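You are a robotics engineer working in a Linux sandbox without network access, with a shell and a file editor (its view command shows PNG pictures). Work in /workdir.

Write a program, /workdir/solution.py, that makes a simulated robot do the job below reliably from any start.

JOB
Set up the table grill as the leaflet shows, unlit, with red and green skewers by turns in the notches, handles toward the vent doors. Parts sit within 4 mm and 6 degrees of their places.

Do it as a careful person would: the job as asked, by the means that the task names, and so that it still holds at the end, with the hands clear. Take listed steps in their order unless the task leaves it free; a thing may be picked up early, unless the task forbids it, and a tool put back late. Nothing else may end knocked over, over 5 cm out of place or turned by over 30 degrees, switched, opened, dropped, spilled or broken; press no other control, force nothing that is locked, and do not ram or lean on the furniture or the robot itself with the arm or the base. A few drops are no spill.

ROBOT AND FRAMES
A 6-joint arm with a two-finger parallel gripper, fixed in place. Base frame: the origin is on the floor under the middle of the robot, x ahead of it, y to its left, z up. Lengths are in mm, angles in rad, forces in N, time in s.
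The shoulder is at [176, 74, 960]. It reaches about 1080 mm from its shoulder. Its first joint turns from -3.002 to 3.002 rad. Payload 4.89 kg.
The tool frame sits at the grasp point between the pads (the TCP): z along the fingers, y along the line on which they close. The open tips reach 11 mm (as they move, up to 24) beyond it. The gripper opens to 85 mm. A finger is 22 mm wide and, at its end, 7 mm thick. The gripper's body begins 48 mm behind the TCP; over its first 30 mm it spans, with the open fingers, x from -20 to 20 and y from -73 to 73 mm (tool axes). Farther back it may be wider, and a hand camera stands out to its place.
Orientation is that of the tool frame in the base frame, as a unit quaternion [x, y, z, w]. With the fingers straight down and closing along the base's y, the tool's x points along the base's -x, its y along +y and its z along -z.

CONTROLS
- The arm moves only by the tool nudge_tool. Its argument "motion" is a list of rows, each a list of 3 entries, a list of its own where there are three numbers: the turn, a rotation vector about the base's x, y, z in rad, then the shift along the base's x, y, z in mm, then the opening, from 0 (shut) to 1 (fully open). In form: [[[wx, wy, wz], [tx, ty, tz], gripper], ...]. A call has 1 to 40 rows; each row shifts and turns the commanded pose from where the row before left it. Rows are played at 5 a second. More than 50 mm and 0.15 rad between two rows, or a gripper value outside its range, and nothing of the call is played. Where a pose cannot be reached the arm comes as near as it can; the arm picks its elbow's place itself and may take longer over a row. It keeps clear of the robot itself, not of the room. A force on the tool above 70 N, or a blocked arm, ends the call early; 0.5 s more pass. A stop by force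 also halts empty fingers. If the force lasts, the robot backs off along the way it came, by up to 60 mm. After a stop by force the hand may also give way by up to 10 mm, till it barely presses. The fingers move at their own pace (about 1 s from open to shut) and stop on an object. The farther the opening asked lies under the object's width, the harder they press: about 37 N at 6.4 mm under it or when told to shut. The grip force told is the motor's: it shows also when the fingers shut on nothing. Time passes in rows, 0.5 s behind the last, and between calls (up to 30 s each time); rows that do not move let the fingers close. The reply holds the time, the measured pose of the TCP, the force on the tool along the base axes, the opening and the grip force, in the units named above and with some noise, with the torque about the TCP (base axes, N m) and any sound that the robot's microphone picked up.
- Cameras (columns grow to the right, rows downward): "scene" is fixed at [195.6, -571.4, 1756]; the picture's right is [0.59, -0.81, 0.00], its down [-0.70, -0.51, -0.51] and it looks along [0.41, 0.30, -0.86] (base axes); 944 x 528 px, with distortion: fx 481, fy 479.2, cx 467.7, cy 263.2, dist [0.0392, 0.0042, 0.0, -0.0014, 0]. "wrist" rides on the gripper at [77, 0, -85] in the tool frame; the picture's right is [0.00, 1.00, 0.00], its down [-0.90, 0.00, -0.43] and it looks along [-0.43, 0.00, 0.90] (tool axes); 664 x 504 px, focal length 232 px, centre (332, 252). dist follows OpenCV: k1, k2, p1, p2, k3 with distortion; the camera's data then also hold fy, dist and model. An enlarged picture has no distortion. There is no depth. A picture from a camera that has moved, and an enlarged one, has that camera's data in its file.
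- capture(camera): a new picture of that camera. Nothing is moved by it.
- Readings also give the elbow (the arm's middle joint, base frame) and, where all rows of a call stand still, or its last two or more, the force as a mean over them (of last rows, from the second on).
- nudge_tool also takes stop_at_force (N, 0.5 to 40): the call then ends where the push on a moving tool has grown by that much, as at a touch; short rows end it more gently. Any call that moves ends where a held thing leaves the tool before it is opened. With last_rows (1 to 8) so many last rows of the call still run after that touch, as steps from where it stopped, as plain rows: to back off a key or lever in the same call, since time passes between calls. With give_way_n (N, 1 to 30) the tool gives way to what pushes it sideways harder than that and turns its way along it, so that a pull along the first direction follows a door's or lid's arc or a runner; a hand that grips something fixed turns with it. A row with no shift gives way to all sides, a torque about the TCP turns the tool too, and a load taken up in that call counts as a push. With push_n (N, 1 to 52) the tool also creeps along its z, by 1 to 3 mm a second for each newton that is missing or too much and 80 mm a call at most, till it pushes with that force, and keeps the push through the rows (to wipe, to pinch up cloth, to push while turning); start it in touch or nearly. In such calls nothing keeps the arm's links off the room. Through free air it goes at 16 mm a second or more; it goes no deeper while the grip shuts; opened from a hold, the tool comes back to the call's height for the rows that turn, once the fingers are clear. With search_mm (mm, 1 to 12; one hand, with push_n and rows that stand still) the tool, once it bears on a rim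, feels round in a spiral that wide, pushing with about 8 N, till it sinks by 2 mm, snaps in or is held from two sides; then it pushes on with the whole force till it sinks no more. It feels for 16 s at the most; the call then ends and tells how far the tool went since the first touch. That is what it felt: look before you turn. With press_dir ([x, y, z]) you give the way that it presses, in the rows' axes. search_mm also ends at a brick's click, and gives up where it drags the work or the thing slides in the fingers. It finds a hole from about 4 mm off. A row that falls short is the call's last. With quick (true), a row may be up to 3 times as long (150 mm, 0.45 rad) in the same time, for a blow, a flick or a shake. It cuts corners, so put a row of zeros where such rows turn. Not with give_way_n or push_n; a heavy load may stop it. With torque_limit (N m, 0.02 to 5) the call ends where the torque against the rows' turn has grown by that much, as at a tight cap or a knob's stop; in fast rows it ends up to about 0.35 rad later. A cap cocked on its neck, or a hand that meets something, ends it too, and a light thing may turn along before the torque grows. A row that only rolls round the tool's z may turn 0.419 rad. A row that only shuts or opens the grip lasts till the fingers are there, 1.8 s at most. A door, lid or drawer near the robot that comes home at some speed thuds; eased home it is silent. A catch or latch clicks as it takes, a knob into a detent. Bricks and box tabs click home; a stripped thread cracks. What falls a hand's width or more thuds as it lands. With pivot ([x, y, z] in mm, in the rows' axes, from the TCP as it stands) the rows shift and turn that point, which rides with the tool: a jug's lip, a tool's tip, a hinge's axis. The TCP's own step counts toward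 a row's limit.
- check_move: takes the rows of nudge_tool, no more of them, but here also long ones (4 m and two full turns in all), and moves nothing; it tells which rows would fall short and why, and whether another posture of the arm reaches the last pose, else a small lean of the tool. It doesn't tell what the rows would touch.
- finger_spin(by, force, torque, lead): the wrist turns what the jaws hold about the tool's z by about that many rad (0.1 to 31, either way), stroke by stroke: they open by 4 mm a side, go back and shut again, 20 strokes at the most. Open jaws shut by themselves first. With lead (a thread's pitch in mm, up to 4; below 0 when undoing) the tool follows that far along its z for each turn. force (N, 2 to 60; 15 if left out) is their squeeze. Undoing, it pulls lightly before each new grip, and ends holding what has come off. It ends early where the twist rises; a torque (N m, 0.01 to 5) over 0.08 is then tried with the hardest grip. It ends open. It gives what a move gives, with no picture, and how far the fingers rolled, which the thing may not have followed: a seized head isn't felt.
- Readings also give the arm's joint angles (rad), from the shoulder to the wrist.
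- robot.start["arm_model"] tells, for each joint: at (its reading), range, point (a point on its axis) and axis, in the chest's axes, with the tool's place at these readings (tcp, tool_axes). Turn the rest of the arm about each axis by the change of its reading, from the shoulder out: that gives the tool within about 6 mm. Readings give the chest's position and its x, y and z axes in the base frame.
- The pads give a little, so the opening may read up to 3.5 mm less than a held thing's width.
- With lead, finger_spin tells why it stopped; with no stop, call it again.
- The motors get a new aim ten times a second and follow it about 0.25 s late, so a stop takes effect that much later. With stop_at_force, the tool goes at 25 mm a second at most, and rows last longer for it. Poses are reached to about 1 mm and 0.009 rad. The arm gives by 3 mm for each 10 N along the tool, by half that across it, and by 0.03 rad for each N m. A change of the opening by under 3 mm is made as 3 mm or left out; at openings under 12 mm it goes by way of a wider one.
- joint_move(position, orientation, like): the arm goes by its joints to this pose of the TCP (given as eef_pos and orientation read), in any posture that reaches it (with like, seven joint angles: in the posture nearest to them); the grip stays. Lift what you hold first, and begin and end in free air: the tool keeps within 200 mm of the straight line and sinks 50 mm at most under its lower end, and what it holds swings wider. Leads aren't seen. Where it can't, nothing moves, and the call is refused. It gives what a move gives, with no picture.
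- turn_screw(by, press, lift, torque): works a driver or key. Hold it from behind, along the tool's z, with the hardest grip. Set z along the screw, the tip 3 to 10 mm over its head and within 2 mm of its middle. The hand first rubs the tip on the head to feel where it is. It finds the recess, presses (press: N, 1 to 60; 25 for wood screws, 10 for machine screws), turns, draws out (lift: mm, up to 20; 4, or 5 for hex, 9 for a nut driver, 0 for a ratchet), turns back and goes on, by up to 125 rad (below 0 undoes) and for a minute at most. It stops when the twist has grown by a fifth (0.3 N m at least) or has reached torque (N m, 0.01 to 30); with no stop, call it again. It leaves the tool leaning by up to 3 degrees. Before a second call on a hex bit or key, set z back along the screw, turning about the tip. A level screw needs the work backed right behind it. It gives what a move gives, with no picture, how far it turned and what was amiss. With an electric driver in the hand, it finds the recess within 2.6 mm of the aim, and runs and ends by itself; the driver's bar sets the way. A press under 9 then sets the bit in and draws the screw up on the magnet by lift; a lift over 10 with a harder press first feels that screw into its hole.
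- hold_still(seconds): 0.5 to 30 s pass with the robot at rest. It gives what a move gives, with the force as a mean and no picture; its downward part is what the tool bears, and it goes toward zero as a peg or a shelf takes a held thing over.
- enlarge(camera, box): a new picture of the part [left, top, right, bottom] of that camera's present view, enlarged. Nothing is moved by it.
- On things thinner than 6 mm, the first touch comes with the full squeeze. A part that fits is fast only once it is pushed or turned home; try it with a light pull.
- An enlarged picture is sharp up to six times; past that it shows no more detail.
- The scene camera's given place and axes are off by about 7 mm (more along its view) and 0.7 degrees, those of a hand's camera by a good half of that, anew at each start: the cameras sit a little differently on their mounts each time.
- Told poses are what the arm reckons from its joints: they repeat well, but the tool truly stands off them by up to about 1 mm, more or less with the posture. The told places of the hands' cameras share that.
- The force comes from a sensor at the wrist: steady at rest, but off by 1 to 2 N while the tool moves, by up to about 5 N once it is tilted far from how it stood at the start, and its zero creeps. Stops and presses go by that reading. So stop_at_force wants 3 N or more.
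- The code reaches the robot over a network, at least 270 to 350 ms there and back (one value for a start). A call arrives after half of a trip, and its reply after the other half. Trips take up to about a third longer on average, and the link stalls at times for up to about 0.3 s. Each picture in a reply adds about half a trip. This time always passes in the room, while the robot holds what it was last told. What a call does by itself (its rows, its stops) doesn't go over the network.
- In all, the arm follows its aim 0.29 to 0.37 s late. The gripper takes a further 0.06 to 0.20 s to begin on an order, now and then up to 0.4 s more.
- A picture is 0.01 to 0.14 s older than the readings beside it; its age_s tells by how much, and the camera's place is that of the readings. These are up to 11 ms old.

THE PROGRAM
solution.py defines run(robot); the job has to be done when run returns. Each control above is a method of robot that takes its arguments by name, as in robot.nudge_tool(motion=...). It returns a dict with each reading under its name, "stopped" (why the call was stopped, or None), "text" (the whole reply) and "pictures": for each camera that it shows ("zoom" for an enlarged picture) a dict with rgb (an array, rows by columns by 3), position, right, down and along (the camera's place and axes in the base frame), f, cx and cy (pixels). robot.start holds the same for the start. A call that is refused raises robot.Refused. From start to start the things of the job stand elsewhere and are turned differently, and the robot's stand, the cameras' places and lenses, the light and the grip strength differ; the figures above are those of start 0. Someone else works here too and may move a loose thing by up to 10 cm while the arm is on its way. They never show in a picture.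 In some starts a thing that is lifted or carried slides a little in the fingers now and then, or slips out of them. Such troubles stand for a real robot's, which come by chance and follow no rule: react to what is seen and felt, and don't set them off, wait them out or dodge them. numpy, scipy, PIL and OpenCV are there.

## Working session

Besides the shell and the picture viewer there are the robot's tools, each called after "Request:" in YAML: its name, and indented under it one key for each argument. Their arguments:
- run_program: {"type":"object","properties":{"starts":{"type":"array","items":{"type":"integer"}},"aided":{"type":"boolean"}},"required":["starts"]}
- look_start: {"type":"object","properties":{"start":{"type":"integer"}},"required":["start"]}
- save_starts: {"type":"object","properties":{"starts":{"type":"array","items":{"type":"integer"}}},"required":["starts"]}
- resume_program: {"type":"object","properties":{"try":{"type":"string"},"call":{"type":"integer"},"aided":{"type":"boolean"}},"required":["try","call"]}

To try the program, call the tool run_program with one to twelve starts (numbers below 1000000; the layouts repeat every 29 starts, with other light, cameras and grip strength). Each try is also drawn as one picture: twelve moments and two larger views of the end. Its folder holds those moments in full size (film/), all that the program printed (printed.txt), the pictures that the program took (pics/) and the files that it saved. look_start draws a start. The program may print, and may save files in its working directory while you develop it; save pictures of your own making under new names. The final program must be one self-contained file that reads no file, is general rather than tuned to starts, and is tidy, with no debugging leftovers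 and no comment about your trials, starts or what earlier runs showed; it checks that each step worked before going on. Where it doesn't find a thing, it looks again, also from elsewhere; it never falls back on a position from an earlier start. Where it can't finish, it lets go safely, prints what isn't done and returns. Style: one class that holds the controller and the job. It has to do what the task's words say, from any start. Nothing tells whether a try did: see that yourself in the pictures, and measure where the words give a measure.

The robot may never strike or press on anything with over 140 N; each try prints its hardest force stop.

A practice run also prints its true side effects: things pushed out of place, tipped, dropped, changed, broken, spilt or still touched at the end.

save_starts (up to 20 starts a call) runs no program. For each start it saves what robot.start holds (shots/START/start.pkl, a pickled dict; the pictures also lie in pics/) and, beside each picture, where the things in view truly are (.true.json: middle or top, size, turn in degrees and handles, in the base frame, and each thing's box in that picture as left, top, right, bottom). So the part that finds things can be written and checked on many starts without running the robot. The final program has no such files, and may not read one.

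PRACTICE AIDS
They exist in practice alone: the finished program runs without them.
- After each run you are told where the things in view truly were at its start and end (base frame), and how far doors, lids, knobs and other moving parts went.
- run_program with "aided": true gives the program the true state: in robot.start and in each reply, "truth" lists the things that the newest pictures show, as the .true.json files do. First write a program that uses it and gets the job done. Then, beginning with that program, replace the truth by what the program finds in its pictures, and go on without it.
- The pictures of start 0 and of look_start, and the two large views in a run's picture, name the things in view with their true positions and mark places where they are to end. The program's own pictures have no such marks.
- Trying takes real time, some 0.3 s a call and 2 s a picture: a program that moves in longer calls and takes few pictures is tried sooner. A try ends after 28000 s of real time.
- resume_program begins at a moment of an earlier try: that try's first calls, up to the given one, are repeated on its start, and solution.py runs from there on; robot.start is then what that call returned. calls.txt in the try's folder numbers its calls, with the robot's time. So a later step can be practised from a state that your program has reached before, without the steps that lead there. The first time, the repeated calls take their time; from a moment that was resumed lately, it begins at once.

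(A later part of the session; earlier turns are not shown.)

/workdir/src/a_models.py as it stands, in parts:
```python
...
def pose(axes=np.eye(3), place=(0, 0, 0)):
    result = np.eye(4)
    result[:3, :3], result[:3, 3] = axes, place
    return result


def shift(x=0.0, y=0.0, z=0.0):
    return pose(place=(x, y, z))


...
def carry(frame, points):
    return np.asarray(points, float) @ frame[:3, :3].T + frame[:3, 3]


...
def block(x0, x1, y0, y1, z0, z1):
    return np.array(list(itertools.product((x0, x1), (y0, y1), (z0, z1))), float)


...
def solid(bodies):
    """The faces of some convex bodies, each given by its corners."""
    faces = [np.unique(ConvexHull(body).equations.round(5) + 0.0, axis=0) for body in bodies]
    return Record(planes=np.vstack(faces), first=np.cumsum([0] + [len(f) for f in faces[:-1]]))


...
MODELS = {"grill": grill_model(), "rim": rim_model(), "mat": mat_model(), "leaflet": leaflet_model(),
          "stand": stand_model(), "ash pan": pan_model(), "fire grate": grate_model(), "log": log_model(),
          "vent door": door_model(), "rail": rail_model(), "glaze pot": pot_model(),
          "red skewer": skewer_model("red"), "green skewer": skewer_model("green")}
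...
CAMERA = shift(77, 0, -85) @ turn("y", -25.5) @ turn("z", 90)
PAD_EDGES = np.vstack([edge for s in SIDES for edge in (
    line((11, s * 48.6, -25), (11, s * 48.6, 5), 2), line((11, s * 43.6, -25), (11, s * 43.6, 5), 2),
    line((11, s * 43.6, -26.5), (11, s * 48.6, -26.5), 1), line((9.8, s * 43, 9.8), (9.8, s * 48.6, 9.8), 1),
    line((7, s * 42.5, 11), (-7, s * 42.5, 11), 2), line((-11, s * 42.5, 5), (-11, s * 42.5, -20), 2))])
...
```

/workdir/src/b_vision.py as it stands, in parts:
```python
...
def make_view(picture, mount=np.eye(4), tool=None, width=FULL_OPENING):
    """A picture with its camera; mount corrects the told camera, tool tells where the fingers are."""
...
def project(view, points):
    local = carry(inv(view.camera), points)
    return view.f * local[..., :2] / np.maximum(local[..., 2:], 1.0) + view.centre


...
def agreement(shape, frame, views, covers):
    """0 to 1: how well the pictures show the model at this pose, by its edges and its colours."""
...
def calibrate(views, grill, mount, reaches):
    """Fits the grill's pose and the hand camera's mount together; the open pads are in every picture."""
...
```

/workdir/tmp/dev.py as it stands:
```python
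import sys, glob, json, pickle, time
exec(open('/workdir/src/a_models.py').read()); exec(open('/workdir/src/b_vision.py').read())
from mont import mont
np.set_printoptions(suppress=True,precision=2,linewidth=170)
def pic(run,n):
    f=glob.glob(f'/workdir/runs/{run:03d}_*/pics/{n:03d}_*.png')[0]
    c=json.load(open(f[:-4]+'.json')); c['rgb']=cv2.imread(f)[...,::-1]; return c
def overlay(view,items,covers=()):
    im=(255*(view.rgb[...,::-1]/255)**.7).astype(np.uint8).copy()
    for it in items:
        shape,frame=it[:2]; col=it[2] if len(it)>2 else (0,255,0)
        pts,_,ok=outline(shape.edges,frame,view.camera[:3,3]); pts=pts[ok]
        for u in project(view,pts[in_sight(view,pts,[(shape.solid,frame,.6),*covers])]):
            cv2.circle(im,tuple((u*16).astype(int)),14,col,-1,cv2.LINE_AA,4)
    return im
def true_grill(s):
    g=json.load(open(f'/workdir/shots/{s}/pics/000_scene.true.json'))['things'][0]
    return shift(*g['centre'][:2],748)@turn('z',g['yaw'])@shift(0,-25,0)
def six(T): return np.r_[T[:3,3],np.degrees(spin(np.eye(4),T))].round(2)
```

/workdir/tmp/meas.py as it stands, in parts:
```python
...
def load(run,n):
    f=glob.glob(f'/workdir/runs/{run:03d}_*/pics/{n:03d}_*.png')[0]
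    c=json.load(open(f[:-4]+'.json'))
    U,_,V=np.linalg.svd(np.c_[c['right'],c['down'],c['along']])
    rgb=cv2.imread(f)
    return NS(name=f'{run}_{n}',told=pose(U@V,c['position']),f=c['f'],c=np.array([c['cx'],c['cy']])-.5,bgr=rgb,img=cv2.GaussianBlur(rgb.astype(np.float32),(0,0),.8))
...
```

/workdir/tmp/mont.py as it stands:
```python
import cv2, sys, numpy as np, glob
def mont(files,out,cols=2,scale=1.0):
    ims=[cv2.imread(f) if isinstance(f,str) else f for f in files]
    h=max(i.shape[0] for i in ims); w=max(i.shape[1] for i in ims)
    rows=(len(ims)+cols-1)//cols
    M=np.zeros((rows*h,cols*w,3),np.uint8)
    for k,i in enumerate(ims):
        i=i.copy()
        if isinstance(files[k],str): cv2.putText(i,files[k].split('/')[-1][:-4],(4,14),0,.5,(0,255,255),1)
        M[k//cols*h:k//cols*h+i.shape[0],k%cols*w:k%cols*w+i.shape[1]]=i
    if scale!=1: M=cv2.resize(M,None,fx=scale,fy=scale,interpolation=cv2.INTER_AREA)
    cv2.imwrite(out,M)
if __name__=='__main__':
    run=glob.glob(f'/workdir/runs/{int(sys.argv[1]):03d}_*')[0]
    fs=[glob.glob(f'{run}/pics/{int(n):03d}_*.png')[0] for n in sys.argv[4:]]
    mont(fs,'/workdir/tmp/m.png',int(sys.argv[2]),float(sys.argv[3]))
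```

View /workdir/start0/pics/000_scene.png

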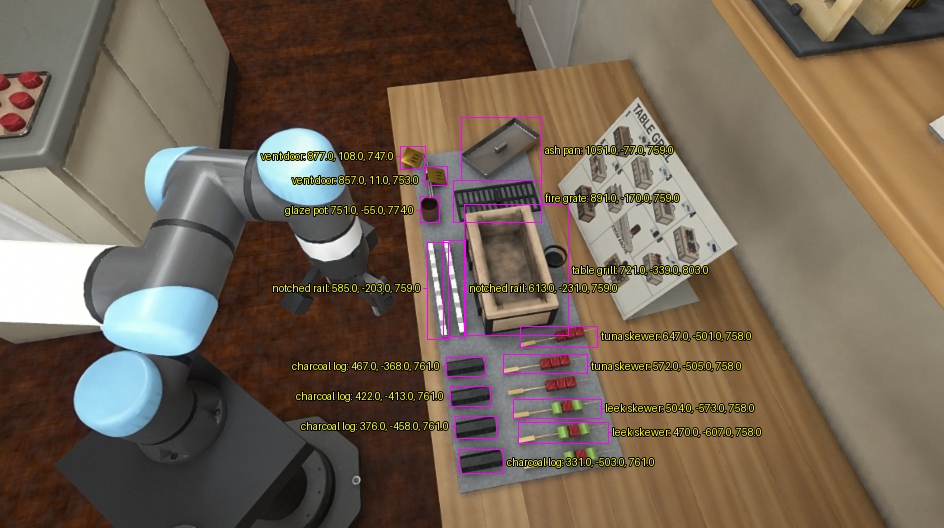

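View /workdir/tmp/leaflet.png

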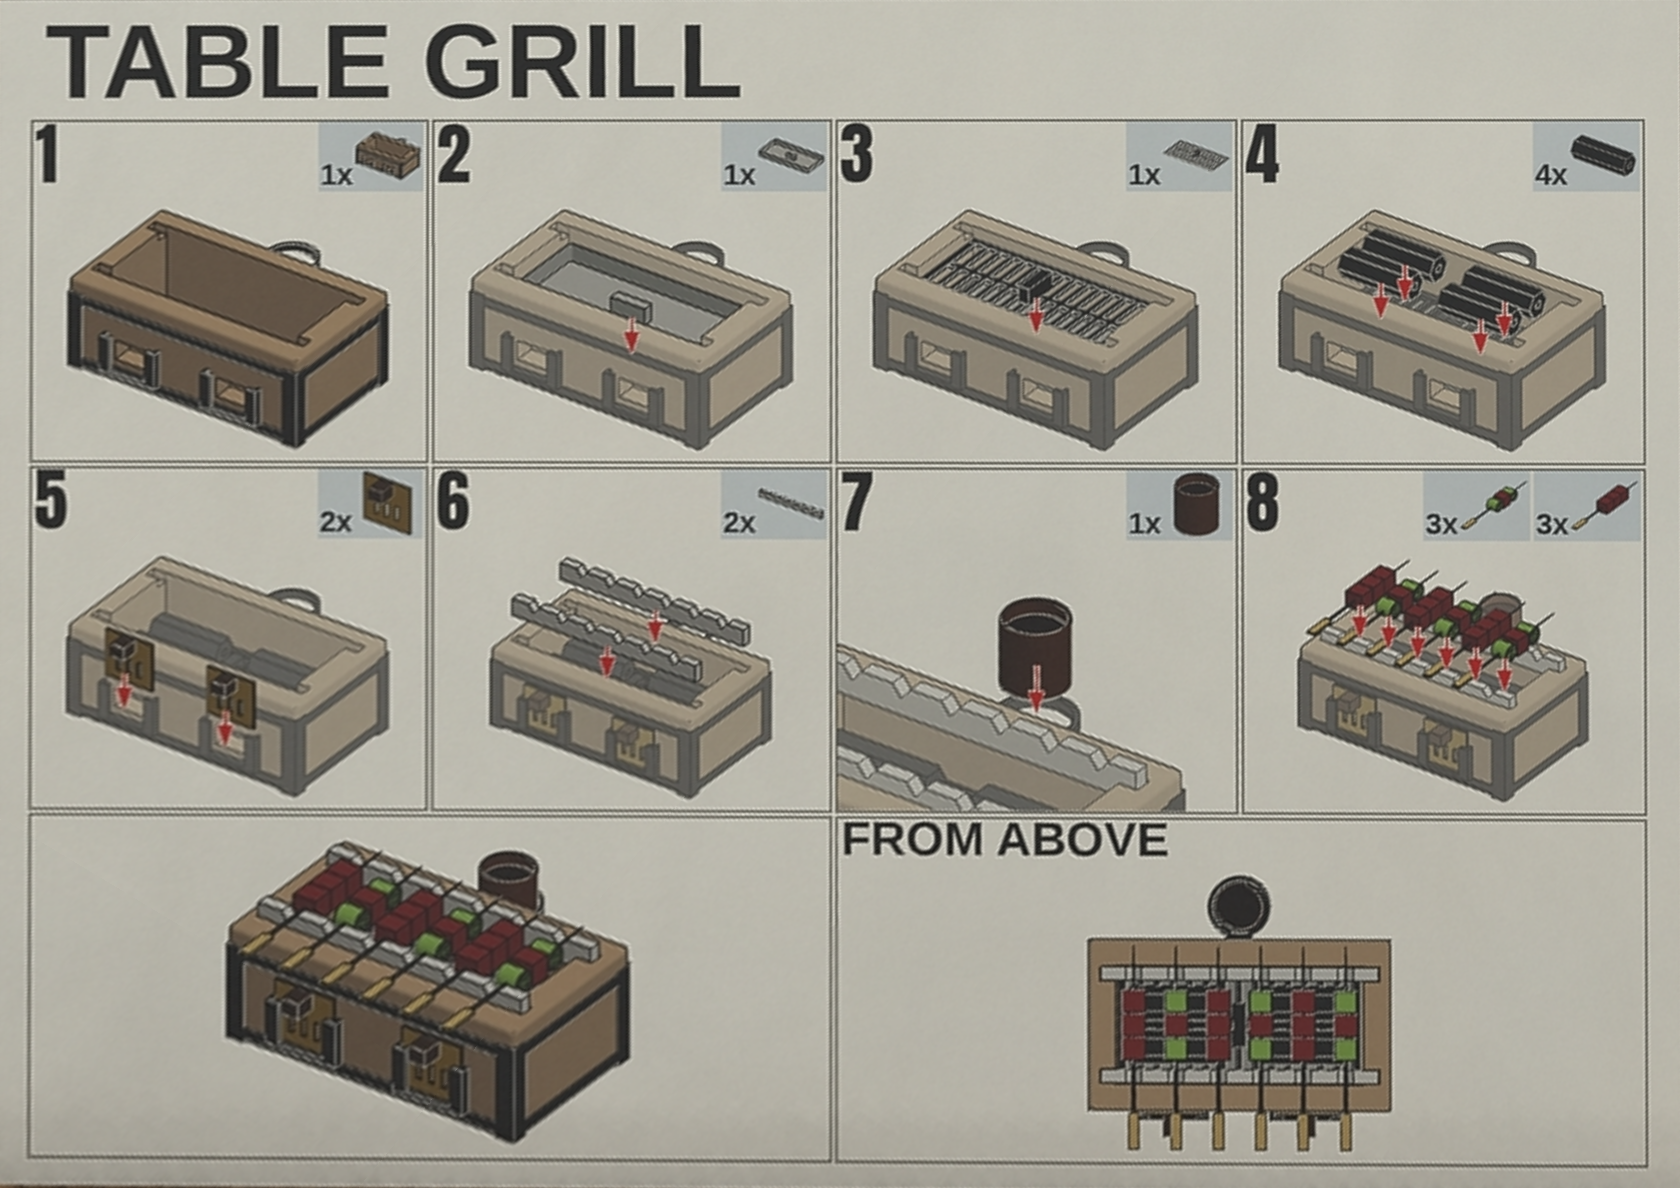

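```bash
cd /workdir && python3 tmp/tab.py | grep -v "^   cam" | cut -c1-900; cat solution.py; cat tmp/t1.py; cat runs/004_start3/printed.txt | cut -c1-260 | head -50
```

```text
== 0 [721.0, -339.0, 803.0] -135.0 [270.0, 222.0, 110.0] eef [370.8, -238.1, 1117.1] [0.0, 1.0, 0.002, 0.0] chest [-0.0, -0.1, 959.9] base in G [ 228. -707.  212.] j [-1.005, -0.297, 0.0, 1.885, 1.587, 1.569, -1.004]
   ash: [-419, 48, 11] y-57 | fire: [-240, 1, 11] y90 | glaze: [-222, -180, 26] y3 | charcoal: [200, -159, 13] y-48, [264, -159, 13] y-48, [328, -160, 13] y-48, [392, -160, 13] y-48 | vent: [-426, -206, -1] y-26 t73, [-344, -151, 5] y0 t61 | notched: [0, -192, 11] y0, [0, -153, 11] y0 | tuna: [167, 62, 10] y4, [223, 12, 10] y0 | leek: [319, 12, 10] y0, [367, 12, 10] y0
== 1 [750.0, 120.0, 803.0] -90.0 [270.0, 222.0, 110.0] eef [604.4, 89.1, 1049.0] [0.001, 1.0, -0.001, 0.0] chest [0.1, 0.1, 960.2] base in G [ 120. -690.  212.] j [-0.082, 0.127, 0.0, 1.676, 1.803, 1.573, -0.08]
   ash: [-375, 0, 11] y90 | fire: [-240, 0, 11] y90 | glaze: [-203, -208, 26] y176 | charcoal: [200, -160, 13] y-16, [264, -160, 13] y-16, [328, -160, 13] y-16, [392, -160, 13] y-16 | vent: [-449, -192, 2] y66 t52, [-295, -180, 27] y0 t1 | notched: [0, -193, 11] y0, [0, -153, 11] y0 | tuna: [175, 12, 10] y0, [223, 12, 10] y0 | leek: [319, 12, 10] y0, [375, 73, 10] y-176
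== 2 [615.0, -374.0, 803.0] -135.0 [270.0, 222.0, 110.0] eef [504.3, -172.9, 1076.3] [-0.001, 1.0, 0.0, 0.0] chest [-0.1, -0.1, 959.9] base in G [ 128. -657.  212.] j [-0.656, -0.068, 0.0, 1.806, 1.738, 1.571, -0.658]
   ash: [-443, 9, 11] y151 t4 | fire: [-240, 1, 11] y90 | glaze: [-192, -199, 26] y69 | charcoal: [200, -159, 13] y-29, [264, -160, 13] y-29, [329, -159, 13] y-29, [392, -159, 13] y-29 | vent: [-450, -194, -2] y-165 t65, [-295, -180, 27] y0 t1 | notched: [0, -192, 11] y0, [0, -153, 11] y0 | tuna: [179, 56, 10] y-1, [223, 13, 10] y0 | leek: [320, 13, 10] y0, [368, 13, 10] y0
== 3 [580.0, -339.0, 803.0] -135.0 [270.0, 222.0, 110.0] eef [396.9, -239.5, 1056.0] [0.0, 1.0, 0.0, 0.0] chest [0.3, -0.1, 960.0] base in G [ 128. -607.  212.] j [-0.949, -0.223, 0.0, 1.99, 1.768, 1.571, -0.949]
   ash: [-435, 49, 11] y18 | fire: [-240, 1, 11] y90 | glaze: [-204, -165, 26] y0 | charcoal: [201, -160, 13] y-39, [264, -160, 13] y-39, [328, -160, 13] y-39, [392, -160, 13] y-39 | vent: [-385, -181, 27] y0 t1, [-295, -180, 27] y0 t1 | notched: [1, -193, 11] y0, [0, -153, 11] y0 | tuna: [175, 12, 10] y0, [223, 12, 10] y0 | leek: [319, 12, 10] y0, [367, 12, 10] y0
== 4 [719.0, -209.0, 803.0] -134.0 [270.0, 222.0, 110.0] eef [557.9, -53.7, 1107.2] [0.0, 1.0, 0.0, 0.001] chest [0.1, 0.0, 959.9] base in G [ 307. -619.  212.] j [-0.379, -0.019, 0.0, 1.681, 1.663, 1.571, -0.379]
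   ash: [-395, -21, 11] y-48 | fire: [-210, 33, 11] y-94 | glaze: [-216, -191, 26] y20 | charcoal: [202, -158, 13] y-53, [265, -158, 13] y-53, [330, -157, 13] y-53, [393, -157, 13] y-53 | vent: [-398, -210, -1] y6 t73, [-264, -216, -1] y-52 t73 | notched: [2, -192, 11] y0, [-22, -151, 11] y-179 | tuna: [176, 14, 10] y0, [223, 14, 10] y0 | leek: [320, 14, 10] y0, [367, 14, 10] y0
== 5 [585.0, -339.0, 803.0] -136.0 [270.0, 222.0, 110.0] eef [147.1, -451.0, 1057.4] [0.0, 1.0, 0.002, 0.0] chest [-0.1, -0.1, 959.9] base in G [ 142. -609.  212.] j [-1.676, -0.101, 0.0, 1.885, 1.78, 1.571, -1.676]
   ash: [-424, 39, 11] y133 | fire: [-240, -1, 11] y90 | glaze: [-189, -174, 26] y43 | charcoal: [200, -160, 13] y-42, [264, -159, 13] y-42, [328, -160, 13] y-42, [392, -159, 13] y-42 | vent: [-359, -192, 13] y54 t92, [-280, -216, -1] y43 t73 | notched: [0, -193, 11] y0, [0, -153, 11] y0 | tuna: [174, 12, 10] y0, [223, 12, 10] y0 | leek: [319, 12, 10] y0, [367, 13, 10] y0
== 6 [758.0, 125.0, 803.0] -92.0 [270.0, 222.0, 110.0] eef [602.0, 149.6, 1121.4] [0.0, 1.0, 0.0, 0.001] chest [0.0, -0.2, 959.8] base in G [ 149. -693.  212.] j [0.028, 0.127, 0.0, 1.489, 1.62, 1.571, 0.028]
   ash: [-422, 50, 11] y-80 | fire: [-258, -3, 11] y-93 | glaze: [-193, -198, 26] y0 | charcoal: [201, -160, 13] y-37, [265, -160, 13] y-37, [329, -160, 13] y-37, [393, -159, 13] y-37 | vent: [-432, -167, 9] y-104 t103, [-250, -185, 5] y-91 t62 | notched: [38, -207, 11] y-176, [0, -153, 11] y0 | tuna: [176, 12, 10] y0, [224, 12, 10] y0 | leek: [320, 12, 10] y0, [367, 13, 10] y0
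== 7 [483.0, 654.0, 803.0] -45.0 [270.0, 222.0, 110.0] eef [213.2, 465.5, 1110.0] [0.0, 1.0, 0.0, 0.0] chest [-0.0, 0.0, 960.1] base in G [ 163. -762.  212.] j [0.976, -0.045, 0.0, 1.698, 1.653, 1.571, 0.976]
   ash: [-438, 31, 11] y117 | fire: [-211, 54, 11] y-92 | glaze: [-224, -226, 22] y109 t16 | charcoal: [200, -161, 13] y-66, [264, -161, 13] y-66, [328, -160, 13] y-66, [392, -161, 13] y-66 | vent: [-317, -192, 12] y-95 t89, [-188, -137, 5] y-58 t62 | notched: [0, -192, 11] y0, [0, -153, 11] y0 | tuna: [175, 11, 10] y0, [224, -2, 10] y8 | leek: [320, 11, 10] y0, [370, 73, 10] y171
== 8 [410.0, 650.0, 803.0] -45.0 [270.0, 222.0, 110.0] eef [-49.3, 430.7, 1102.5] [0.0, 1.0, 0.001, 0.0] chest [-0.0, 0.1, 960.0] base in G [ 212. -707.  212.] j [1.513, -0.159, 0.0, 1.82, 1.663, 1.571, 1.513]
   ash: [-421, 49, 11] y104 | fire: [-240, 0, 11] y90 | glaze: [-180, -192, 26] y-9 | charcoal: [199, -160, 13] y-49, [264, -159, 13] y-49, [327, -159, 13] y-49, [392, -160, 13] y-49 | vent: [-471, -165, -3] y72 t62, [-367, -220, 3] y118 t58 | notched: [-1, -193, 11] y0, [0, -153, 11] y0 | tuna: [175, 12, 10] y0, [223, 12, 10] y0 | leek: [318, 13, 10] y0, [366, 13, 10] y0
== 9 [721.0, -410.0, 803.0] -135.0 [270.0, 222.0, 110.0] eef [615.6, -10.0, 1128.3] [0.0, 1.0, 0.0, 0.0] chest [0.2, 0.0, 959.9] base in G [ 177. -757.  212.] j [-0.262, 0.112, 0.0, 1.491, 1.602, 1.571, -0.262]
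   ash: [-439, -11, 11] y134 | fire: [-240, 0, 11] y90 | glaze: [-240, -155, 26] y105 | charcoal: [199, -160, 13] y-16, [264, -159, 13] y-16, [328, -160, 13] y-16, [392, -160, 13] y-16 | vent: [-451, -197, 2] y42 t52, [-327, -199, 5] y121 t62 | notched: [0, -192, 11] y0, [0, -153, 11] y0 | tuna: [175, 12, 10] y0, [223, 12, 10] y0 | leek: [319, 12, 10] y0, [367, 12, 10] y0
== 10 [544.0, -304.0, 803.0] -135.0 [270.0, 222.0, 110.0] eef [213.3, -574.4, 1121.9] [0.0, 1.0, 0.0, 0.0] chest [-0.1, 0.0, 959.9] base in G [ 127. -557.  212.] j [-1.538, 0.208, 0.0, 1.395, 1.602, 1.571, -1.538]
   ash: [-388, 50, 11] y-74 | fire: [-240, 0, 11] y90 | glaze: [-206, -165, 26] y0 | charcoal: [199, -160, 13] y-50, [264, -159, 13] y-50, [328, -160, 13] y-50, [392, -160, 13] y-50 | vent: [-437, -148, 5] y-68 t86, [-296, -180, 27] y0 t1 | notched: [0, -192, 11] y0, [0, -153, 11] y0 | tuna: [175, 12, 10] y0, [223, 12, 10] y0 | leek: [319, 12, 10] y0, [367, 12, 10] y0
== 11 [622.0, -436.0, 803.0] -135.0 [270.0, 222.0, 110.0] eef [441.8, -362.5, 1064.0] [0.001, 1.0, 0.0, 0.0] chest [0.2, -0.0, 960.2] base in G [  89. -706.  212.] j [-1.018, 0.059, 0.0, 1.712, 1.772, 1.571, -1.016]
   ash: [-422, 1, 11] y-98 | fire: [-240, 1, 11] y90 | glaze: [-188, -156, 26] y-72 | charcoal: [201, -158, 13] y-30, [264, -158, 13] y-30, [328, -158, 13] y-30, [392, -158, 13] y-30 | vent: [-395, -214, -1] y33 t73, [-337, -158, 13] y101 t91 | notched: [-13, -206, 11] y174, [1, -152, 11] y0 | tuna: [175, 13, 10] y0, [223, 13, 10] y0 | leek: [319, 13, 10] y0, [367, 13, 10] y0
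== 12 [579.0, -410.0, 803.0] -135.0 [270.0, 222.0, 110.0] eef [504.9, -305.2, 1033.3] [0.0, 1.0, 0.0, 0.0] chest [-0.1, 0.0, 960.1] base in G [  77. -657.  212.] j [-0.852, 0.108, 0.0, 1.74, 1.847, 1.571, -0.852]
   ash: [-375, 1, 11] y90 | fire: [-238, 76, 11] y99 | glaze: [-170, -177, 26] y94 | charcoal: [199, -160, 13] y-71, [264, -159, 13] y-71, [327, -159, 13] y-71, [391, -159, 13] y-71 | vent: [-482, -107, -3] y-63 t62, [-284, -214, -1] y61 t73 | notched: [0, -192, 11] y0, [-1, -152, 11] y0 | tuna: [175, 12, 10] y0, [222, 13, 10] y0 | leek: [318, 13, 10] y0, [366, 13, 10] y0
== 13 [706.0, 224.0, 803.0] -89.0 [270.0, 222.0, 110.0] eef [491.0, 356.2, 1093.5] [-0.001, 1.0, -0.001, 0.002] chest [-0.1, 0.0, 960.1] base in G [ 213. -650.  212.] j [0.45, 0.126, 0.0, 1.564, 1.691, 1.574, 0.449]
   ash: [-362, 80, 11] y-88 | fire: [-240, 0, 11] y90 | glaze: [-204, -204, 26] y-124 | charcoal: [200, -160, 13] y-54, [264, -160, 13] y-54, [328, -160, 13] y-54, [392, -160, 13] y-54 | vent: [-385, -180, 27] y0 t1, [-303, -205, -1] y0 t73 | notched: [1, -193, 11] y0, [0, -153, 11] y0 | tuna: [175, 12, 10] y0, [223, 12, 10] y0 | leek: [319, 12, 10] y0, [367, 12, 10] y0
== 14 [583.0, -414.0, 803.0] -134.0 [270.0, 222.0, 110.0] eef [165.4, -536.0, 1115.6] [0.0, 1.0, -0.001, 0.0] chest [-0.0, 0.1, 959.9] base in G [  65. -664.  212.] j [-1.625, 0.089, 0.0, 1.548, 1.639, 1.569, -1.625]
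   ash: [-418, -17, 11] y61 | fire: [-240, 1, 11] y90 | glaze: [-205, -165, 26] y0 | charcoal: [199, -160, 13] y-31, [264, -161, 13] y-31, [327, -161, 13] y-31, [392, -161, 13] y-31 | vent: [-447, -209, -3] y59 t62, [-295, -179, 27] y0 t1 | notched: [-1, -192, 11] y0, [38, -150, 11] y8 | tuna: [175, 12, 10] y0, [223, 11, 10] y0 | leek: [319, 11, 10] y0, [367, 11, 10] y0
== 15 [593.0, -341.0, 803.0] -135.0 [270.0, 222.0, 110.0] eef [217.5, -489.4, 1129.0] [0.001, 1.0, 0.001, 0.0] chest [-0.2, -0.1, 960.0] base in G [ 136. -618.  212.] j [-1.524, 0.01, 0.0, 1.595, 1.604, 1.571, -1.522]
   ash: [-417, 34, 11] y47 | fire: [-240, -1, 11] y90 | glaze: [-209, -185, 26] y-169 | charcoal: [201, -160, 13] y-41, [264, -160, 13] y-41, [328, -160, 13] y-41, [392, -160, 13] y-41 | vent: [-385, -181, 27] y0 t1, [-325, -206, -1] y4 t73 | notched: [1, -193, 11] y0, [0, -153, 11] y0 | tuna: [175, 12, 10] y0, [223, 12, 10] y0 | leek: [319, 12, 10] y0, [367, 12, 10] y0
== 16 [687.0, -374.0, 803.0] -134.0 [270.0, 222.0, 110.0] eef [376.4, -240.4, 1065.1] [0.0, 1.0, 0.0, 0.0] chest [-0.0, -0.0, 960.0] base in G [ 167. -711.  212.] j [-0.993, -0.269, 0.0, 2.0, 1.731, 1.571, -0.993]
   ash: [-433, 49, 11] y40 | fire: [-240, 1, 11] y90 | glaze: [-209, -202, 26] y165 | charcoal: [199, -160, 13] y-40, [263, -162, 13] y-40, [327, -161, 13] y-40, [391, -162, 13] y-40 | vent: [-432, -212, 2] y176 t52, [-296, -179, 27] y0 t1 | notched: [32, -200, 11] y-180, [38, -143, 11] y6 | tuna: [185, 62, 10] y2, [223, 11, 10] y0 | leek: [319, 11, 10] y0, [367, 11, 10] y0
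== 17 [675.0, -398.0, 803.0] -138.0 [270.0, 222.0, 110.0] eef [565.7, -136.8, 1079.7] [0.0, 1.0, 0.0, 0.0] chest [-0.1, -0.1, 960.1] base in G [ 191. -707.  212.] j [-0.524, 0.045, 0.0, 1.686, 1.731, 1.571, -0.524]
   ash: [-369, 91, 11] y-89 | fire: [-240, 1, 11] y90 | glaze: [-179, -156, 26] y-105 | charcoal: [200, -159, 13] y-56, [263, -160, 13] y-56, [328, -161, 13] y-56, [391, -160, 13] y-56 | vent: [-363, -221, 2] y135 t52, [-275, -194, 7] y-110 t64 | notched: [-1, -193, 11] y0, [0, -153, 11] y0 | tuna: [175, 12, 10] y0, [223, 12, 10] y0 | leek: [318, 65, 10] y9, [367, 11, 10] y0
== 18 [694.0, -512.0, 803.0] -137.0 [270.0, 222.0, 110.0] eef [555.5, 0.6, 1105.3] [0.0, 1.0, 0.0, 0.001] chest [-0.0, -0.0, 959.8] base in G [ 114. -807.  212.] j [-0.272, -0.031, 0.0, 1.698, 1.669, 1.571, -0.272]
   ash: [-387, 30, 11] y-91 | fire: [-239, 3, 11] y90 | glaze: [-195, -224, 22] y17 t16 | charcoal: [200, -161, 13] y-49, [263, -162, 13] y-49, [327, -163, 13] y-49, [391, -163, 13] y-49 | vent: [-429, -183, 12] y-31 t92, [-355, -213, -1] y69 t73 | notched: [-1, -193, 11] y0, [0, -153, 11] y0 | tuna: [176, 11, 10] y0, [224, 10, 10] y0 | leek: [319, 10, 10] y0, [368, 9, 10] y0
import numpy as np, pickle, json
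from scipy.spatial.transform import Rotation as Rot
def Rz(a): return Rot.from_euler('z',a,degrees=True).as_matrix()
def Rx(a): return Rot.from_euler('x',a,degrees=True).as_matrix()
def Ry(a): return Rot.from_euler('y',a,degrees=True).as_matrix()
DOWN=np.array([[-1,0,0],[0,1,0],[0,0,-1.]])
class X:
    def __init__(s,robot):
        s.r=robot; s.last=robot.start; s.g=1.0; s.log=[]
        g=[t for t in robot.start['truth'] if t['name']=='table grill'][0]
        s.R=Rz(g['yaw']); s.o=np.array(g['centre']); s.o[2]=748
    def pose(s): return np.array(s.last['eef_pos'],float),Rot.from_quat(s.last['orientation']).as_matrix()
    def go(s,p,R,g=None,**kw):
        p=s.R@np.array(p,float)+s.o; R=s.R@R
        p0,R0=s.pose()
        if g is not None: s.g=g
        w=Rot.from_matrix(R@R0.T).as_rotvec(); d=p-p0
        n=int(max(np.linalg.norm(w)/.13,np.linalg.norm(d)/40))+1
        s.last=s.r.nudge_tool(motion=[[list(w/n),list(d/n),s.g]]*n+[[[0,0,0],[0,0,0],s.g]],**kw)
        p1,R1=s.pose()
        print('go',(s.R.T@(p1-s.o)).round(1),'err',(p1-p).round(1),np.degrees(Rot.from_matrix(R1@R.T).as_rotvec()).round(2),s.last['stopped'],list(s.last.get('pictures',{})),s.last['joint angles'],s.last['gripper_width'],s.last['contact_force'])
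    def tool(s,az,lean=0):
        # camera looks toward azimuth az (G frame); lean>0 tips the fingers further that way
        return Rz(az)@Ry(-lean)@DOWN
    def view(s,target,dist,az,lean):
        R=s.tool(az,lean); al=R@np.array([-.43,0,.903]); c=np.array(target)-al*dist
        s.go(c-R@np.array([77,0,-85]),R)
    def keep(s,r):
        s.log.append({k:v for k,v in r.items() if k!='pictures'}|{'eef':s.last['eef_pos'],'q':s.last['orientation']})
    def zoom(s,k,cam='wrist',c=(332,252)):
        w,h=(332/k,252/k) if cam=='wrist' else (472/k,264/k)
        r=s.r.enlarge(camera=cam,box=[int(c[0]-w),int(c[1]-h),int(c[0]+w),int(c[1]+h)]); s.keep(r); return r
    def proj(s,pic,p):
        d=np.array(p)-pic['position']; z=d@pic['along']
        return pic['cx']+pic['f']*(d@pic['right'])/z,pic['cy']+pic['f']*(d@pic['down'])/z
def run(robot):
    x=X(robot)
    x.go([0,-250,330],x.tool(90))
    x.view([187,209,30],260,80,5); x.zoom(2.2); x.zoom(4.5)
    x.view([270,330,190],270,80,15); x.zoom(2.2); x.zoom(4.5)
    x.go([0,-100,330],x.tool(90))
    sc=robot.start['pictures']['scene']
    p=np.array([-150,-120,400.]); c=x.R.T@(sc['position']-x.o); d=c-p; d/=np.linalg.norm(d)
    h=np.cross([0,0,1],d); h/=np.linalg.norm(h); z=np.cross(h,d); z*=-np.sign(z[2])
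    x.go(p,x.tool(45))
    for R in (np.c_[d,np.cross(z,d),z],np.c_[d,np.cross(z,d),z]@Rz(90)):
      for g in (1,0.15):
        x.go(p,R,g)
        x.go(p,R,g)
        x.zoom(3,'scene',x.proj(sc,np.array(x.last['eef_pos'])-x.pose()[1][:,2]*70))
    x.go([0,-100,250],x.tool(90))
    np.set_printoptions(suppress=True,precision=2)
    def step(w,d,n=1,**kw):
        p0,R0=x.pose(); x.last=robot.nudge_tool(motion=[[list(w),list(d),x.g]]*n+[[[0,0,0],[0,0,0],x.g]],**kw); p1,R1=x.pose()
        print('step',w,d,n,'->',p1-p0,np.degrees(Rot.from_matrix(R1@R0.T).as_rotvec()),x.last['clock'],x.last['contact_force'],x.last['ft_torque'])
    for k in range(3): step([0,0,0],[0,0,0])
    for k in range(8): step([0,0,0],[.3,0,0])
    for k in range(6): step([0,0,0],[0,-.6,0])
    for k in range(5): step([0,0,.002],[0,0,0])
    for k in range(5): step([0,0,0],[0,0,-3])
    for k in range(3): step([0,0,0],[0,0,-1],8)
    for k in range(3): step([0,0,0],[0,0,8],stop_at_force=4)
    pickle.dump(x.log,open('log.pkl','wb'))
t0=__import__('time').time()
exec(open('dev.py').read()); print('load',time.time()-t0)
print(CAMERA, len(hand_model(30).skin))
for s in range(19):
    d=pickle.load(open(f'../shots/{s}/start.pkl','rb')); t0=time.time()
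    v=make_view(d['pictures']['scene'])
    ch=make_chart([v],np.eye(4),(0,1000,-900,900),6)
    r=sweep(MODELS['rim'],ch,4,floors=(700,724,748,772,796))
    G=true_grill(s)
    print(s,round(time.time()-t0,1),[(round(sc,2),six(inv(G)@f)[[0,1,2,5]].round().tolist()) for sc,f in r[:3]])
{'name': 'table grill', 'centre': [580.0, -339.0, 803.0], 'size': [270.0, 222.0, 110.0], 'yaw': -135.0, 'tilt': 0, 'foot_top_z': [748.0, 858.0]}
go [ 3.000e-01 -2.500e+02  3.299e+02] err [-0.2 -0.2 -0.1] [-0.04 -0.11 -0.18] None [] [-0.803, -0.323, 0.0, 2.005, 1.684, 1.571, -0.014] 85.1 [0.6, -0.3, 0.5]
clock: 2.5
eef_pos: [403.0, -162.4, 1077.9]
orientation: [0.384, 0.923, 0.0, 0.001]
contact_force: [0.6, -0.3, 0.5]
ft_torque: [0.06, 0.08, 0.0]
gripper_width: 85.1
gripper_force: 0.0
joint angles: [-0.803, -0.323, 0.0, 2.005, 1.684, 1.571, -0.014]
elbow: [-29.0, 102.2, 1363.1]
joints allow a turn about the tool's z of: [2.967, -2.967]
chest position: [0.3, -0.1, 960.0]
chest axes: [[1.0, 0.0, 0.0], [0.0, 1.0, 0.0], [0.0, 0.0, 1.0]]
go [1.000e-01 1.300e+00 3.605e+02] err [ 0.2 -0.4  0. ] [0.11 0.05 0.32] None [] [-0.794, 0.576, 0.0, 0.855, 0.993, 1.576, -0.012] 85.1 [-0.5, 0.7, -0.3]
go [ 1.000e-01 -1.172e+02  3.482e+02] err [-0.6  0.5  0.1] [ 0.11 -0.04 -0.28] None [] [-0.799, 0.0, 0.0, 1.689, 1.688, 1.569, -0.009] 85.1 [0.8, -0.3, -0.3]
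go [-40.1 -30.3 358.4] err [-0.4  0.1 -0.8] [ 0.17 -0.    0.37] None [] [-0.799, 0.202, 0.0, 1.447, 1.642, 1.395, 1.552] 85.1 [0.1, -0.1, 0.3]
go [ 40.8 -30.2 358.3] err [-0.5 -0.2 -0.9] [ 0.32 -0.05  0.08] None [] [-0.796, 0.202, 0.0, 1.447, 1.649, 1.74, -1.583] 85.1 [0.2, 0.0, 0.2]
go [-61.  -92.2 349.3] err [-0.9  0.7  1.2] [-0.08  0.08 -0.32] None [] [-0.681, 0.101, 0.0, 1.581, 1.682, 1.573, 0.895] 85.1 [0.0, -0.5, 0.3]
go [ 60.6 -91.4 347.7] err [ 0.1  0.6 -0.4] [-0.34  0.23  0.23] None [] [-0.913, 0.031, 0.0, 1.66, 1.693, 1.576, -0.916] 85.1 [0.7, 0.4, 0.0]
go [   0.5 -217.4  287.7] err [-0.4 -0.3  0.3] [ 0.05 -0.39  0.13] None [] [-0.813, -0.424, 0.0, 2.347, 2.363, 1.553, -0.024] 85.1 [1.4, -0.9, 0.8]
2.00 times; it has an f, cx and cy of its own ['stopped', 'text', '2.00 times; it has an f, cx and cy of its own', 'truth', 'pictures']
go [ -54.4 -191.5  178.8] err [-0.1 -0.7 -0. ] [-0.01  0.18  0.08] None [] [-0.644, -0.066, 0.0, 2.375, 2.653, 1.62, 0.131] 85.1 [0.7, -0.8, 0.8]
go [ -54.7 -103.6  204.2] err [-0.8  0.3  0.5] [0.19 0.09 0.14] None [] [-0.7, 0.295, 0.0, 1.681, 1.712, 1.548, 0.08] 85.1 [-0.3, 0.5, -0.2]
go [ -75.2 -115.   201.5] err [ 0.2 -0.3 -0.7] [-0.15  0.16 -0.41] None [] [-0.686, 0.168, 0.0, 1.899, 2.044, 1.491, 1.326] 85.1 [0.8, 0.2, 0.1]
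go [-295.7 -264.2  153.6] err [ 0.3  0.7 -0.2] [0.04 0.06 0.25] None [] [-0.04, 0.234, 0.0, 2.098, 2.592, 1.805, 0.712] 85.1 [0.6, -0.5, 0.5]
go [-294.2 -148.1  175.6] err [-0.5 -0.6  0.1] [ 0.25  0.05 -0.23] None [] [-0.335, 0.571, 0.0, 1.354, 1.527, 1.381, 0.414] 85.1 [-1.5, 0.2, -0.3]
go [-356.6 -180.1  166.7] err [0.9 1.  0.2] [ 0.07  0.22 -0.03] None [] [-0.096, 0.518, 0.0, 1.485, 1.888, 1.705, 2.269] 85.1 [0.1, -0.7, 0.1]
go [-199.5 -150.   349.8] err [-0.4 -0.4 -0.2] [ 0.02 -0.26 -0.03] None [] [-0.405, 0.131, 0.0, 1.546, 1.682, 1.569, 0.38] 85.1 [0.0, -0.2, 0.4]
go [-199.5 -150.   349.7] err [-0.4 -0.3 -0.3] [ 0.13  0.32 -0.13] None [] [-0.405, 0.136, 0.0, 1.539, 1.67, 1.569, 0.38] 85.1 [0.1, 0.0, 0.1]
go [-199.6 -149.8  349.8] err [-0.2 -0.4 -0.2] [-0.09 -0.21 -0.18] None [] [-0.405, 0.131, 0.0, 1.546, 1.682, 1.571, 0.382] 13.2 [0.1, -0.4, 0.5]
go [-200.6 -150.3  350.8] err [0.2 0.6 0.8] [-0.09 -0.21  0.48] None [] [-0.403, 0.133, 0.0, 1.543, 1.679, 1.571, 0.375] 13.2 [0.2, 0.0, 0.4]
go [-200.7 -150.4  348.9] err [ 0.2  0.8 -1.1] [ 0.15 -0.06 -0.23] None [] [-0.403, 0.134, 0.0, 1.545, 1.679, 1.567, 1.955] 85.1 [0.4, 0.1, 0.6]
go [-199.7 -150.   349.8] err [-0.3 -0.2 -0.2] [ 0.15 -0.06 -0.08] None [] [-0.405, 0.133, 0.0, 1.543, 1.676, 1.567, 1.951] 85.1 [0.1, 0.1, 0.4]
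go [-199.7 -150.   349.8] err [-0.3 -0.2 -0.2] [ 0.15 -0.06 -0.08] None [] [-0.405, 0.133, 0.0, 1.543, 1.677, 1.567, 1.951] 21.1 [0.1, 0.1, 0.3]
go [-200.1 -148.8  351.1] err [ 0.9 -0.8  1.1] [-0.3   0.12  0.39] None [] [-0.401, 0.136, 0.0, 1.536, 1.672, 1.576, 1.948] 12.5 [0.2, 0.0, 0.5]
```

```bash
cd /workdir && python3 -c "
import pickle,json
d=pickle.load(open('shots/3/start.pkl','rb'))
for k,v in d.items():
    if k=='pictures':
        for c,p in v.items(): print(c,{a:(b if a!='rgb' else b.shape) for a,b in p.items()})
    else: print(k,str(v)[:1800])
print(open('shots/3/pics/000_scene.true.json').read()[:2500])
L=pickle.load(open('runs/004_start3/log.pkl','rb')); print(len(L)); print(L[0])
"; ls runs/004_start3 runs/004_start3/pics | head -60; cat runs/004_start3/calls.txt | head -40
```

```text
stopped None
text clock: 0.0
eef_pos: [396.9, -239.5, 1056.0]
orientation: [0.0, 1.0, 0.0, 0.0]
contact_force: [0.0, 0.0, 0.0]
ft_torque: [0.0, 0.0, 0.0]
gripper_width: 85.1
gripper_force: 0.1
joint angles: [-0.949, -0.223, 0.0, 1.99, 1.768, 1.571, -0.949]
elbow: [10.9, 80.1, 1375.1]
chest position: [0.3, -0.1, 960.0]
chest axes: [[1.0, 0.0002, 0.0], [-0.0002, 1.0, 0.0], [0.0, 0.0, 1.0]]
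clock 0.0
eef_pos [396.9, -239.5, 1056.0]
orientation [0.0, 1.0, 0.0, 0.0]
contact_force [0.0, 0.0, 0.0]
ft_torque [0.0, 0.0, 0.0]
gripper_width 85.1
gripper_force 0.1
joint angles [-0.949, -0.223, 0.0, 1.99, 1.768, 1.571, -0.949]
elbow [10.9, 80.1, 1375.1]
chest position [0.3, -0.1, 960.0]
chest axes [[1.0, 0.0002, 0.0], [-0.0002, 1.0, 0.0], [0.0, 0.0, 1.0]]
scene {'position': array([ 806.6,  396.9, 1714.8]), 'right': array([-0.9087,  0.4175,  0.    ]), 'down': array([ 0.3436,  0.7479, -0.5679]), 'along': array([-0.2371, -0.516 , -0.8231]), 'f': 539.2, 'cx': 467.7, 'cy': 263.2, 'fy': 537.2, 'dist': array([ 0.0392,  0.0042,  0.    , -0.0014,  0.    ]), 'model': 'radial', 'age_s': 0.109, 'rgb': (528, 944, 3)}
wrist {'position': array([ 320.6, -239.4, 1141.6]), 'right': array([ 2.0e-04,  1.0e+00, -2.6e-03]), 'down': array([9.029e-01, 9.000e-04, 4.299e-01]), 'along': array([ 0.4299, -0.0025, -0.9029]), 'f': 231.6, 'cx': 332.0, 'cy': 252.0, 'age_s': 0.116, 'rgb': (504, 664, 3)}
arm_model {'at': [-0.94876, -0.2227, 0.0, 1.98985, 1.76784, 1.57097, -0.94859], 'range': [[-2.96706, 2.96706], [-1.65806, 1.95477], [0.0, 0.0], [0.03491, 2.86234], [-1.15192, 4.76475], [-2.96706, 2.96706], [-3.05433, 3.05433]], 'point': [[60.0, 0.0, 0.0], [172.2, 80.4, 0.0], [172.2, 80.4, 0.0], [11.0, 80.4, 414.5], [235.0, -232.1, 338.1], [338.2, -158.1, 338.1], [396.5, -239.4, 238.1]], 'axis': [[0.0, 0.0, 1.0], [0.8127, 0.5827, 0.0], [0.0, 0.0, 0.0], [0.8127, 0.5827, 0.0], [-0.8127, -0.5827, 0.0], [-0.5827, 0.8127, -0.0007], [0.0002, -0.0007, -1.0]], 'slides': [False, False, False, False, False, False, False], 'tcp': [396.6, -239.5, 96.1], 'tool_axes': [[-1.0, 0.0001, -0.0002], [0.0001, 1.0, -0.0007], [0.0002, -0.0007, -1.0]]}
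{"time_s": 0.0, "things": [{"name": "table grill", "centre": [580.0, -339.0, 803.0], "size": [270.0, 222.0, 110.0], "yaw": -135.0, "tilt": 0, "foot_top_z": [748.0, 858.0], "box": [370, 150, 489, 290]}, {"name": "ash pan", "centre": [922.0, -66.0, 759.0], "size": [218.0, 104.0, 22.0], "yaw": -117.0, "tilt": 0, "foot_top_z": [748.0, 770.0], "box": [260, 340, 345, 463]}, {"name": "fire grate", "centre": [750.0, -170.0, 759.0], "size": [218.0, 104.0, 23.0], "yaw": -45.0, "tilt": 0, "foot_top_z": [748.0, 771.0], "box": [317, 282, 439, 359]}, {"name": "glaze pot", "centre": [608.0, -78.0, 774.0], "size": [46.0, 46.0, 52.0], "yaw": -135.0, "tilt": 0, "foot_top_z": [748.0, 800.0], "box": [449, 307, 473, 339]}, {"name": "charcoal log", "centre": [325.0, -368.0, 761.0], "size": [27.0, 31.0, 80.0], "yaw": -174.0, "tilt": 90, "foot_top_z": [748.0, 775.0], "box": [502, 172, 538, 192]}, {"name": "charcoal log", "centre": [280.0, -413.0, 761.0], "size": [27.0, 31.0, 80.0], "yaw": -174.0, "tilt": 90, "foot_top_z": [748.0, 775.0], "box": [510, 154, 545, 174]}, {"name": "charcoal log", "centre": [235.0, -458.0, 761.0], "size": [27.0, 31.0, 80.0], "yaw": -174.0, "tilt": 90, "foot_top_z": [748.0, 775.0], "box": [518, 137, 553, 156]}, {"name": "charcoal log", "centre": [190.0, -503.0, 761.0], "size": [27.0, 31.0, 80.0], "yaw": -174.0, "tilt": 90, "foot_top_z": [748.0, 775.0], "box": [525, 120, 557, 140]}, {"name": "vent door", "centre": [724.0, 61.0, 775.0], "size": [56.0, 23.0, 54.0], "yaw": -135.0, "tilt": 1, "foot_top_z": [748.0, 802.0], "box": [420, 389, 440, 425]}, {"name": "vent door", "centre": [661.0, -3.0, 775.0], "size": [56.0, 23.0, 54.0], "yaw": -135.0, "tilt": 1, "foot_top_z": [748.0, 802.0], "box": [439, 344, 459, 379]}, {"name": "notched rail", "centre": [443.0, -203.0, 759.0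], "size": [248.0, 12.0, 22.0], "yaw": -135.0, "tilt": 0, "foot_top_z": [748.0, 770.0], "box": [485, 206, 527, 301]}, {"name": "notched rail", "centre": [472.0, -231.0, 759.0], "size": [248.0, 12.0, 22.0], "yaw": -135.0, "tilt": 0, "foot_top_z": [748.0, 770.0], "box": [467, 202, 510, 295]}, {"name": "tuna skewer", "centre": [465.0, -471.0, 758.0], "size": [21.0, 184.0, 20.0], "yaw": -135.0, "tilt": 0, "foot_top_z": [748.0, 768.0]}, {"name": "leek skewer", "centre": [363.0, -573.0, 758.0], "size": [21.0, 184.0, 20.0], "yaw": -135.0, "tilt": 0, "foot_top_z": [748.0, 768.0], "box": [435, 125, 503, 144]}, {"name": "tuna skewer", "centre": [431.0, -505.0, 758.0], "size": [21.0, 184.0, 20.0], "yaw
17
{'stopped': None, 'text': '2.00 times; it has an f, cx and cy of its own', '2.00 times; it has an f, cx and cy of its own': '', 'truth': [{'name': 'table grill', 'centre': [580.0, -339.0, 803.0], 'size': [270.0, 222.0, 110.0], 'yaw': -135.0, 'tilt': 0, 'foot_top_z': [748.0, 858.0]}, {'name': 'ash pan', 'centre': [922.0, -66.0, 759.0], 'size': [218.0, 104.0, 22.0], 'yaw': -117.0, 'tilt': 0, 'foot_top_z': [748.0, 770.0]}, {'name': 'fire grate', 'centre': [750.0, -170.0, 759.0], 'size': [218.0, 104.0, 23.0], 'yaw': -45.0, 'tilt': 0, 'foot_top_z': [748.0, 771.0]}, {'name': 'glaze pot', 'centre': [608.0, -78.0, 774.0], 'size': [46.0, 46.0, 52.0], 'yaw': -135.0, 'tilt': 0, 'foot_top_z': [748.0, 800.0]}, {'name': 'charcoal log', 'centre': [325.0, -368.0, 761.0], 'size': [27.0, 31.0, 80.0], 'yaw': -174.0, 'tilt': 90, 'foot_top_z': [748.0, 775.0]}, {'name': 'charcoal log', 'centre': [280.0, -413.0, 761.0], 'size': [27.0, 31.0, 80.0], 'yaw': -174.0, 'tilt': 90, 'foot_top_z': [748.0, 775.0]}, {'name': 'charcoal log', 'centre': [235.0, -458.0, 761.0], 'size': [27.0, 31.0, 80.0], 'yaw': -174.0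, 'tilt': 90, 'foot_top_z': [748.0, 775.0]}, {'name': 'charcoal log', 'centre': [190.0, -503.0, 761.0], 'size': [27.0, 31.0, 80.0], 'yaw': -174.0, 'tilt': 90, 'foot_top_z': [748.0, 775.0]}, {'name': 'vent door', 'centre': [724.0, 61.0, 775.0], 'size': [56.0, 23.0, 54.0], 'yaw': -135.0, 'tilt': 1, 'foot_top_z': [748.0, 802.0]}, {'name': 'vent door', 'centre': [661.0, -3.0, 775.0], 'size': [56.0, 23.0, 54.0], 'yaw': -135.0, 'tilt': 1, 'foot_top_z': [748.0, 802.0]}, {'name': 'notched rail', 'centre': [443.0, -203.0, 759.0], 'size': [248.0, 12.0, 22.0], 'yaw': -135.0, 'tilt': 0, 'foot_top_z': [748.0, 770.0]}, {'name': 'notched rail', 'centre': [472.0, -231.0, 759.0], 'size': [248.0, 12.0, 22.0], 'yaw': -135.0, 'tilt': 0, 'foot_top_z': [748.0, 770.0]}, {'name': 'tuna skewer', 'centre': [465.0, -471.0, 758.0], 'size': [21.0, 184.0, 20.0], 'yaw': -135.0, 'tilt': 0, 'foot_top_z': [748.0, 768.0]}, {'name': 'leek skewer', 'centre': [363.0, -573.0, 758.0], 'size': [21.0, 184.0, 20.0], 'yaw': -135.0, 'tilt': 0, 'foot_top_z': [748.0, 768.0]}, {'name': 'tuna skewer', 'centre': [431.0, -505.0, 758.0], 'size': [21.0, 184.0, 20.0], 'yaw': -135.0, 'tilt': 0, 'foot_top_z': [748.0, 768.0]}, {'name': 'leek skewer', 'centre': [329.0, -607.0, 758.0], 'size': [21.0, 184.0, 20.0], 'yaw': -135.0, 'tilt': 0, 'foot_top_z': [748.0, 768.0]}], 'eef': [580.8, -340.0, 1108.5], 'q': [0.371, 0.903, 0.083, -0.201]}
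runs/004_start3:
calls.txt
film
film.png
log.pkl
pics
printed.txt
solution.py

runs/004_start3/pics:
000_scene.json
000_scene.png
000_wrist.json
000_wrist.png
003_zoom.json
003_zoom.png
006_zoom.json
006_zoom.png
009_zoom.json
009_zoom.png
012_zoom.json
012_zoom.png
015_zoom.json
015_zoom.png
017_zoom.json
017_zoom.png
020_zoom.json
020_zoom.png
022_zoom.json
022_zoom.png
025_zoom.json
025_zoom.png
027_zoom.json
027_zoom.png
030_zoom.json
030_zoom.png
032_zoom.json
032_zoom.png
035_zoom.json
035_zoom.png
039_zoom.json
039_zoom.png
042_zoom.json
042_zoom.png
046_zoom.json
046_zoom.png
049_zoom.json
049_zoom.png
1 2.5 s nudge_tool
2 5.0 s nudge_tool
3 5.4 s enlarge
4 7.5 s nudge_tool
5 7.8 s enlarge
6 11.8 s nudge_tool
7 12.1 s enlarge
8 18.4 s nudge_tool
9 18.8 s enlarge
10 23.9 s nudge_tool
11 24.2 s enlarge
12 28.2 s nudge_tool
13 28.5 s enlarge
14 31.2 s nudge_tool
15 31.6 s enlarge
16 33.7 s nudge_tool
17 34.0 s enlarge
18 36.4 s nudge_tool
19 36.7 s enlarge
20 40.0 s nudge_tool
21 40.4 s enlarge
22 43.7 s nudge_tool
23 44.1 s enlarge
24 46.8 s nudge_tool
25 47.1 s enlarge
26 51.1 s nudge_tool
27 51.4 s enlarge
28 55.4 s nudge_tool
29 56.8 s nudge_tool
30 57.1 s enlarge
31 59.2 s nudge_tool
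32 60.6 s nudge_tool
33 60.9 s enlarge
34 64.9 s nudge_tool
35 66.2 s nudge_tool
36 66.7 s enlarge
37 68.2 s nudge_tool
38 69.6 s nudge_tool
39 69.9 s enlarge
```

```bash
cd /workdir/tmp && cat > t2.py <<'EOF'
exec(open('dev.py').read())
def load(run):
    L=pickle.load(open(glob.glob(f'/workdir/runs/{run:03d}_*/log.pkl')[0],'rb'))
    fs=sorted(glob.glob(f'/workdir/runs/{run:03d}_*/pics/*_zoom.png'))
    out={}
    for f,l in zip(fs,L):
        n=int(f.split('/')[-1][:3]); out[n]=(pic(run,n),pose(Rotation.from_quat(l['q']).as_matrix(),l['eef']))
    return out
if __name__=='__main__':
    D=load(4); G=true_grill(3)
    for n in D: print(n, six(inv(D[n][1])@make_view(D[n][0]).told@inv(CAMERA)), D[n][0]['f'])
    vs=[make_view(D[n][0],tool=D[n][1]) for n in (3,5,7,9,11,13,15)]
    t=time.time(); g,m=calibrate(vs,G@shift(2,-2,3),np.eye(4),(8,6,4,2.5,1.5,1,1)); print(time.time()-t)
    print(six(inv(G)@g),six(m),[round(agreement(MODELS['grill'],g,[v],[]),2) for v in vs])
    pads=Record(edges=PAD_EDGES,solid=solid([block(0,1,0,1,-300,-301)]))
    ims=[]
    for v in vs[:6]:
        im=overlay(v,[(MODELS['grill'],g)])
        for u in project(v,carry(v.tool,PAD_EDGES[:,:3])): cv2.circle(im,tuple((u*16).astype(int)),14,(0,0,255),-1,cv2.LINE_AA,4)
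        im[v.free==0]=im[v.free==0]*0.8+(40,0,0)
        ims.append(im)
    mont(ims,'m.png',3)
    pickle.dump((g,m),open('cal3.pkl','wb'))
EOF
python3 t2.py
```

```text
3 [-0.3   0.28 -0.87  0.02 -0.01  0.13] 463.3
6 [-0.84 -0.03 -0.61  0.07  0.1   0.1 ] 463.3
9 [ 0.52  0.87 -0.27  0.01 -0.15  0.06] 463.3
12 [-0.31 -0.48 -0.34  0.02  0.12  0.11] 463.3
15 [-0.64  0.42 -0.52  0.02 -0.08 -0.08] 463.3
17 [-0.96 -0.   -0.5   0.06  0.    0.07] 463.3
20 [-1.26  0.29  0.17  0.11  0.04 -0.09] 463.3
22 [-1.09  0.24 -0.19 -0.   -0.06  0.04] 926.6
25 [-1.54  0.43 -0.8   0.12 -0.09  0.15] 926.6
27 [ 0.23  0.56 -0.65  0.02 -0.09 -0.07] 926.6
30 [-1.04  0.28 -0.08  0.09  0.01  0.11] 926.6
32 [ 0.09  0.44 -0.75  0.07 -0.04 -0.04] 926.6
35 [ 0.02  0.66 -0.25 -0.01 -0.07 -0.02] 926.6
39 [ 201.68  446.3  -507.9    57.32   39.36  -98.63] 1603.1
42 [ 191.96  449.29 -506.91   56.74   40.14  -98.37] 1603.1
46 [ 448.85 -198.98 -506.49  -81.18   14.62  139.87] 1603.1
49 [ 446.05 -194.96 -509.34  -80.79   14.18  140.55] 1602.4Traceback (most recent call last):
  File "/workdir/tmp/t2.py", line 12, in <module>
    vs=[make_view(D[n][0],tool=D[n][1]) for n in (3,5,7,9,11,13,15)]
                  ~^^^
KeyError: 5
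```

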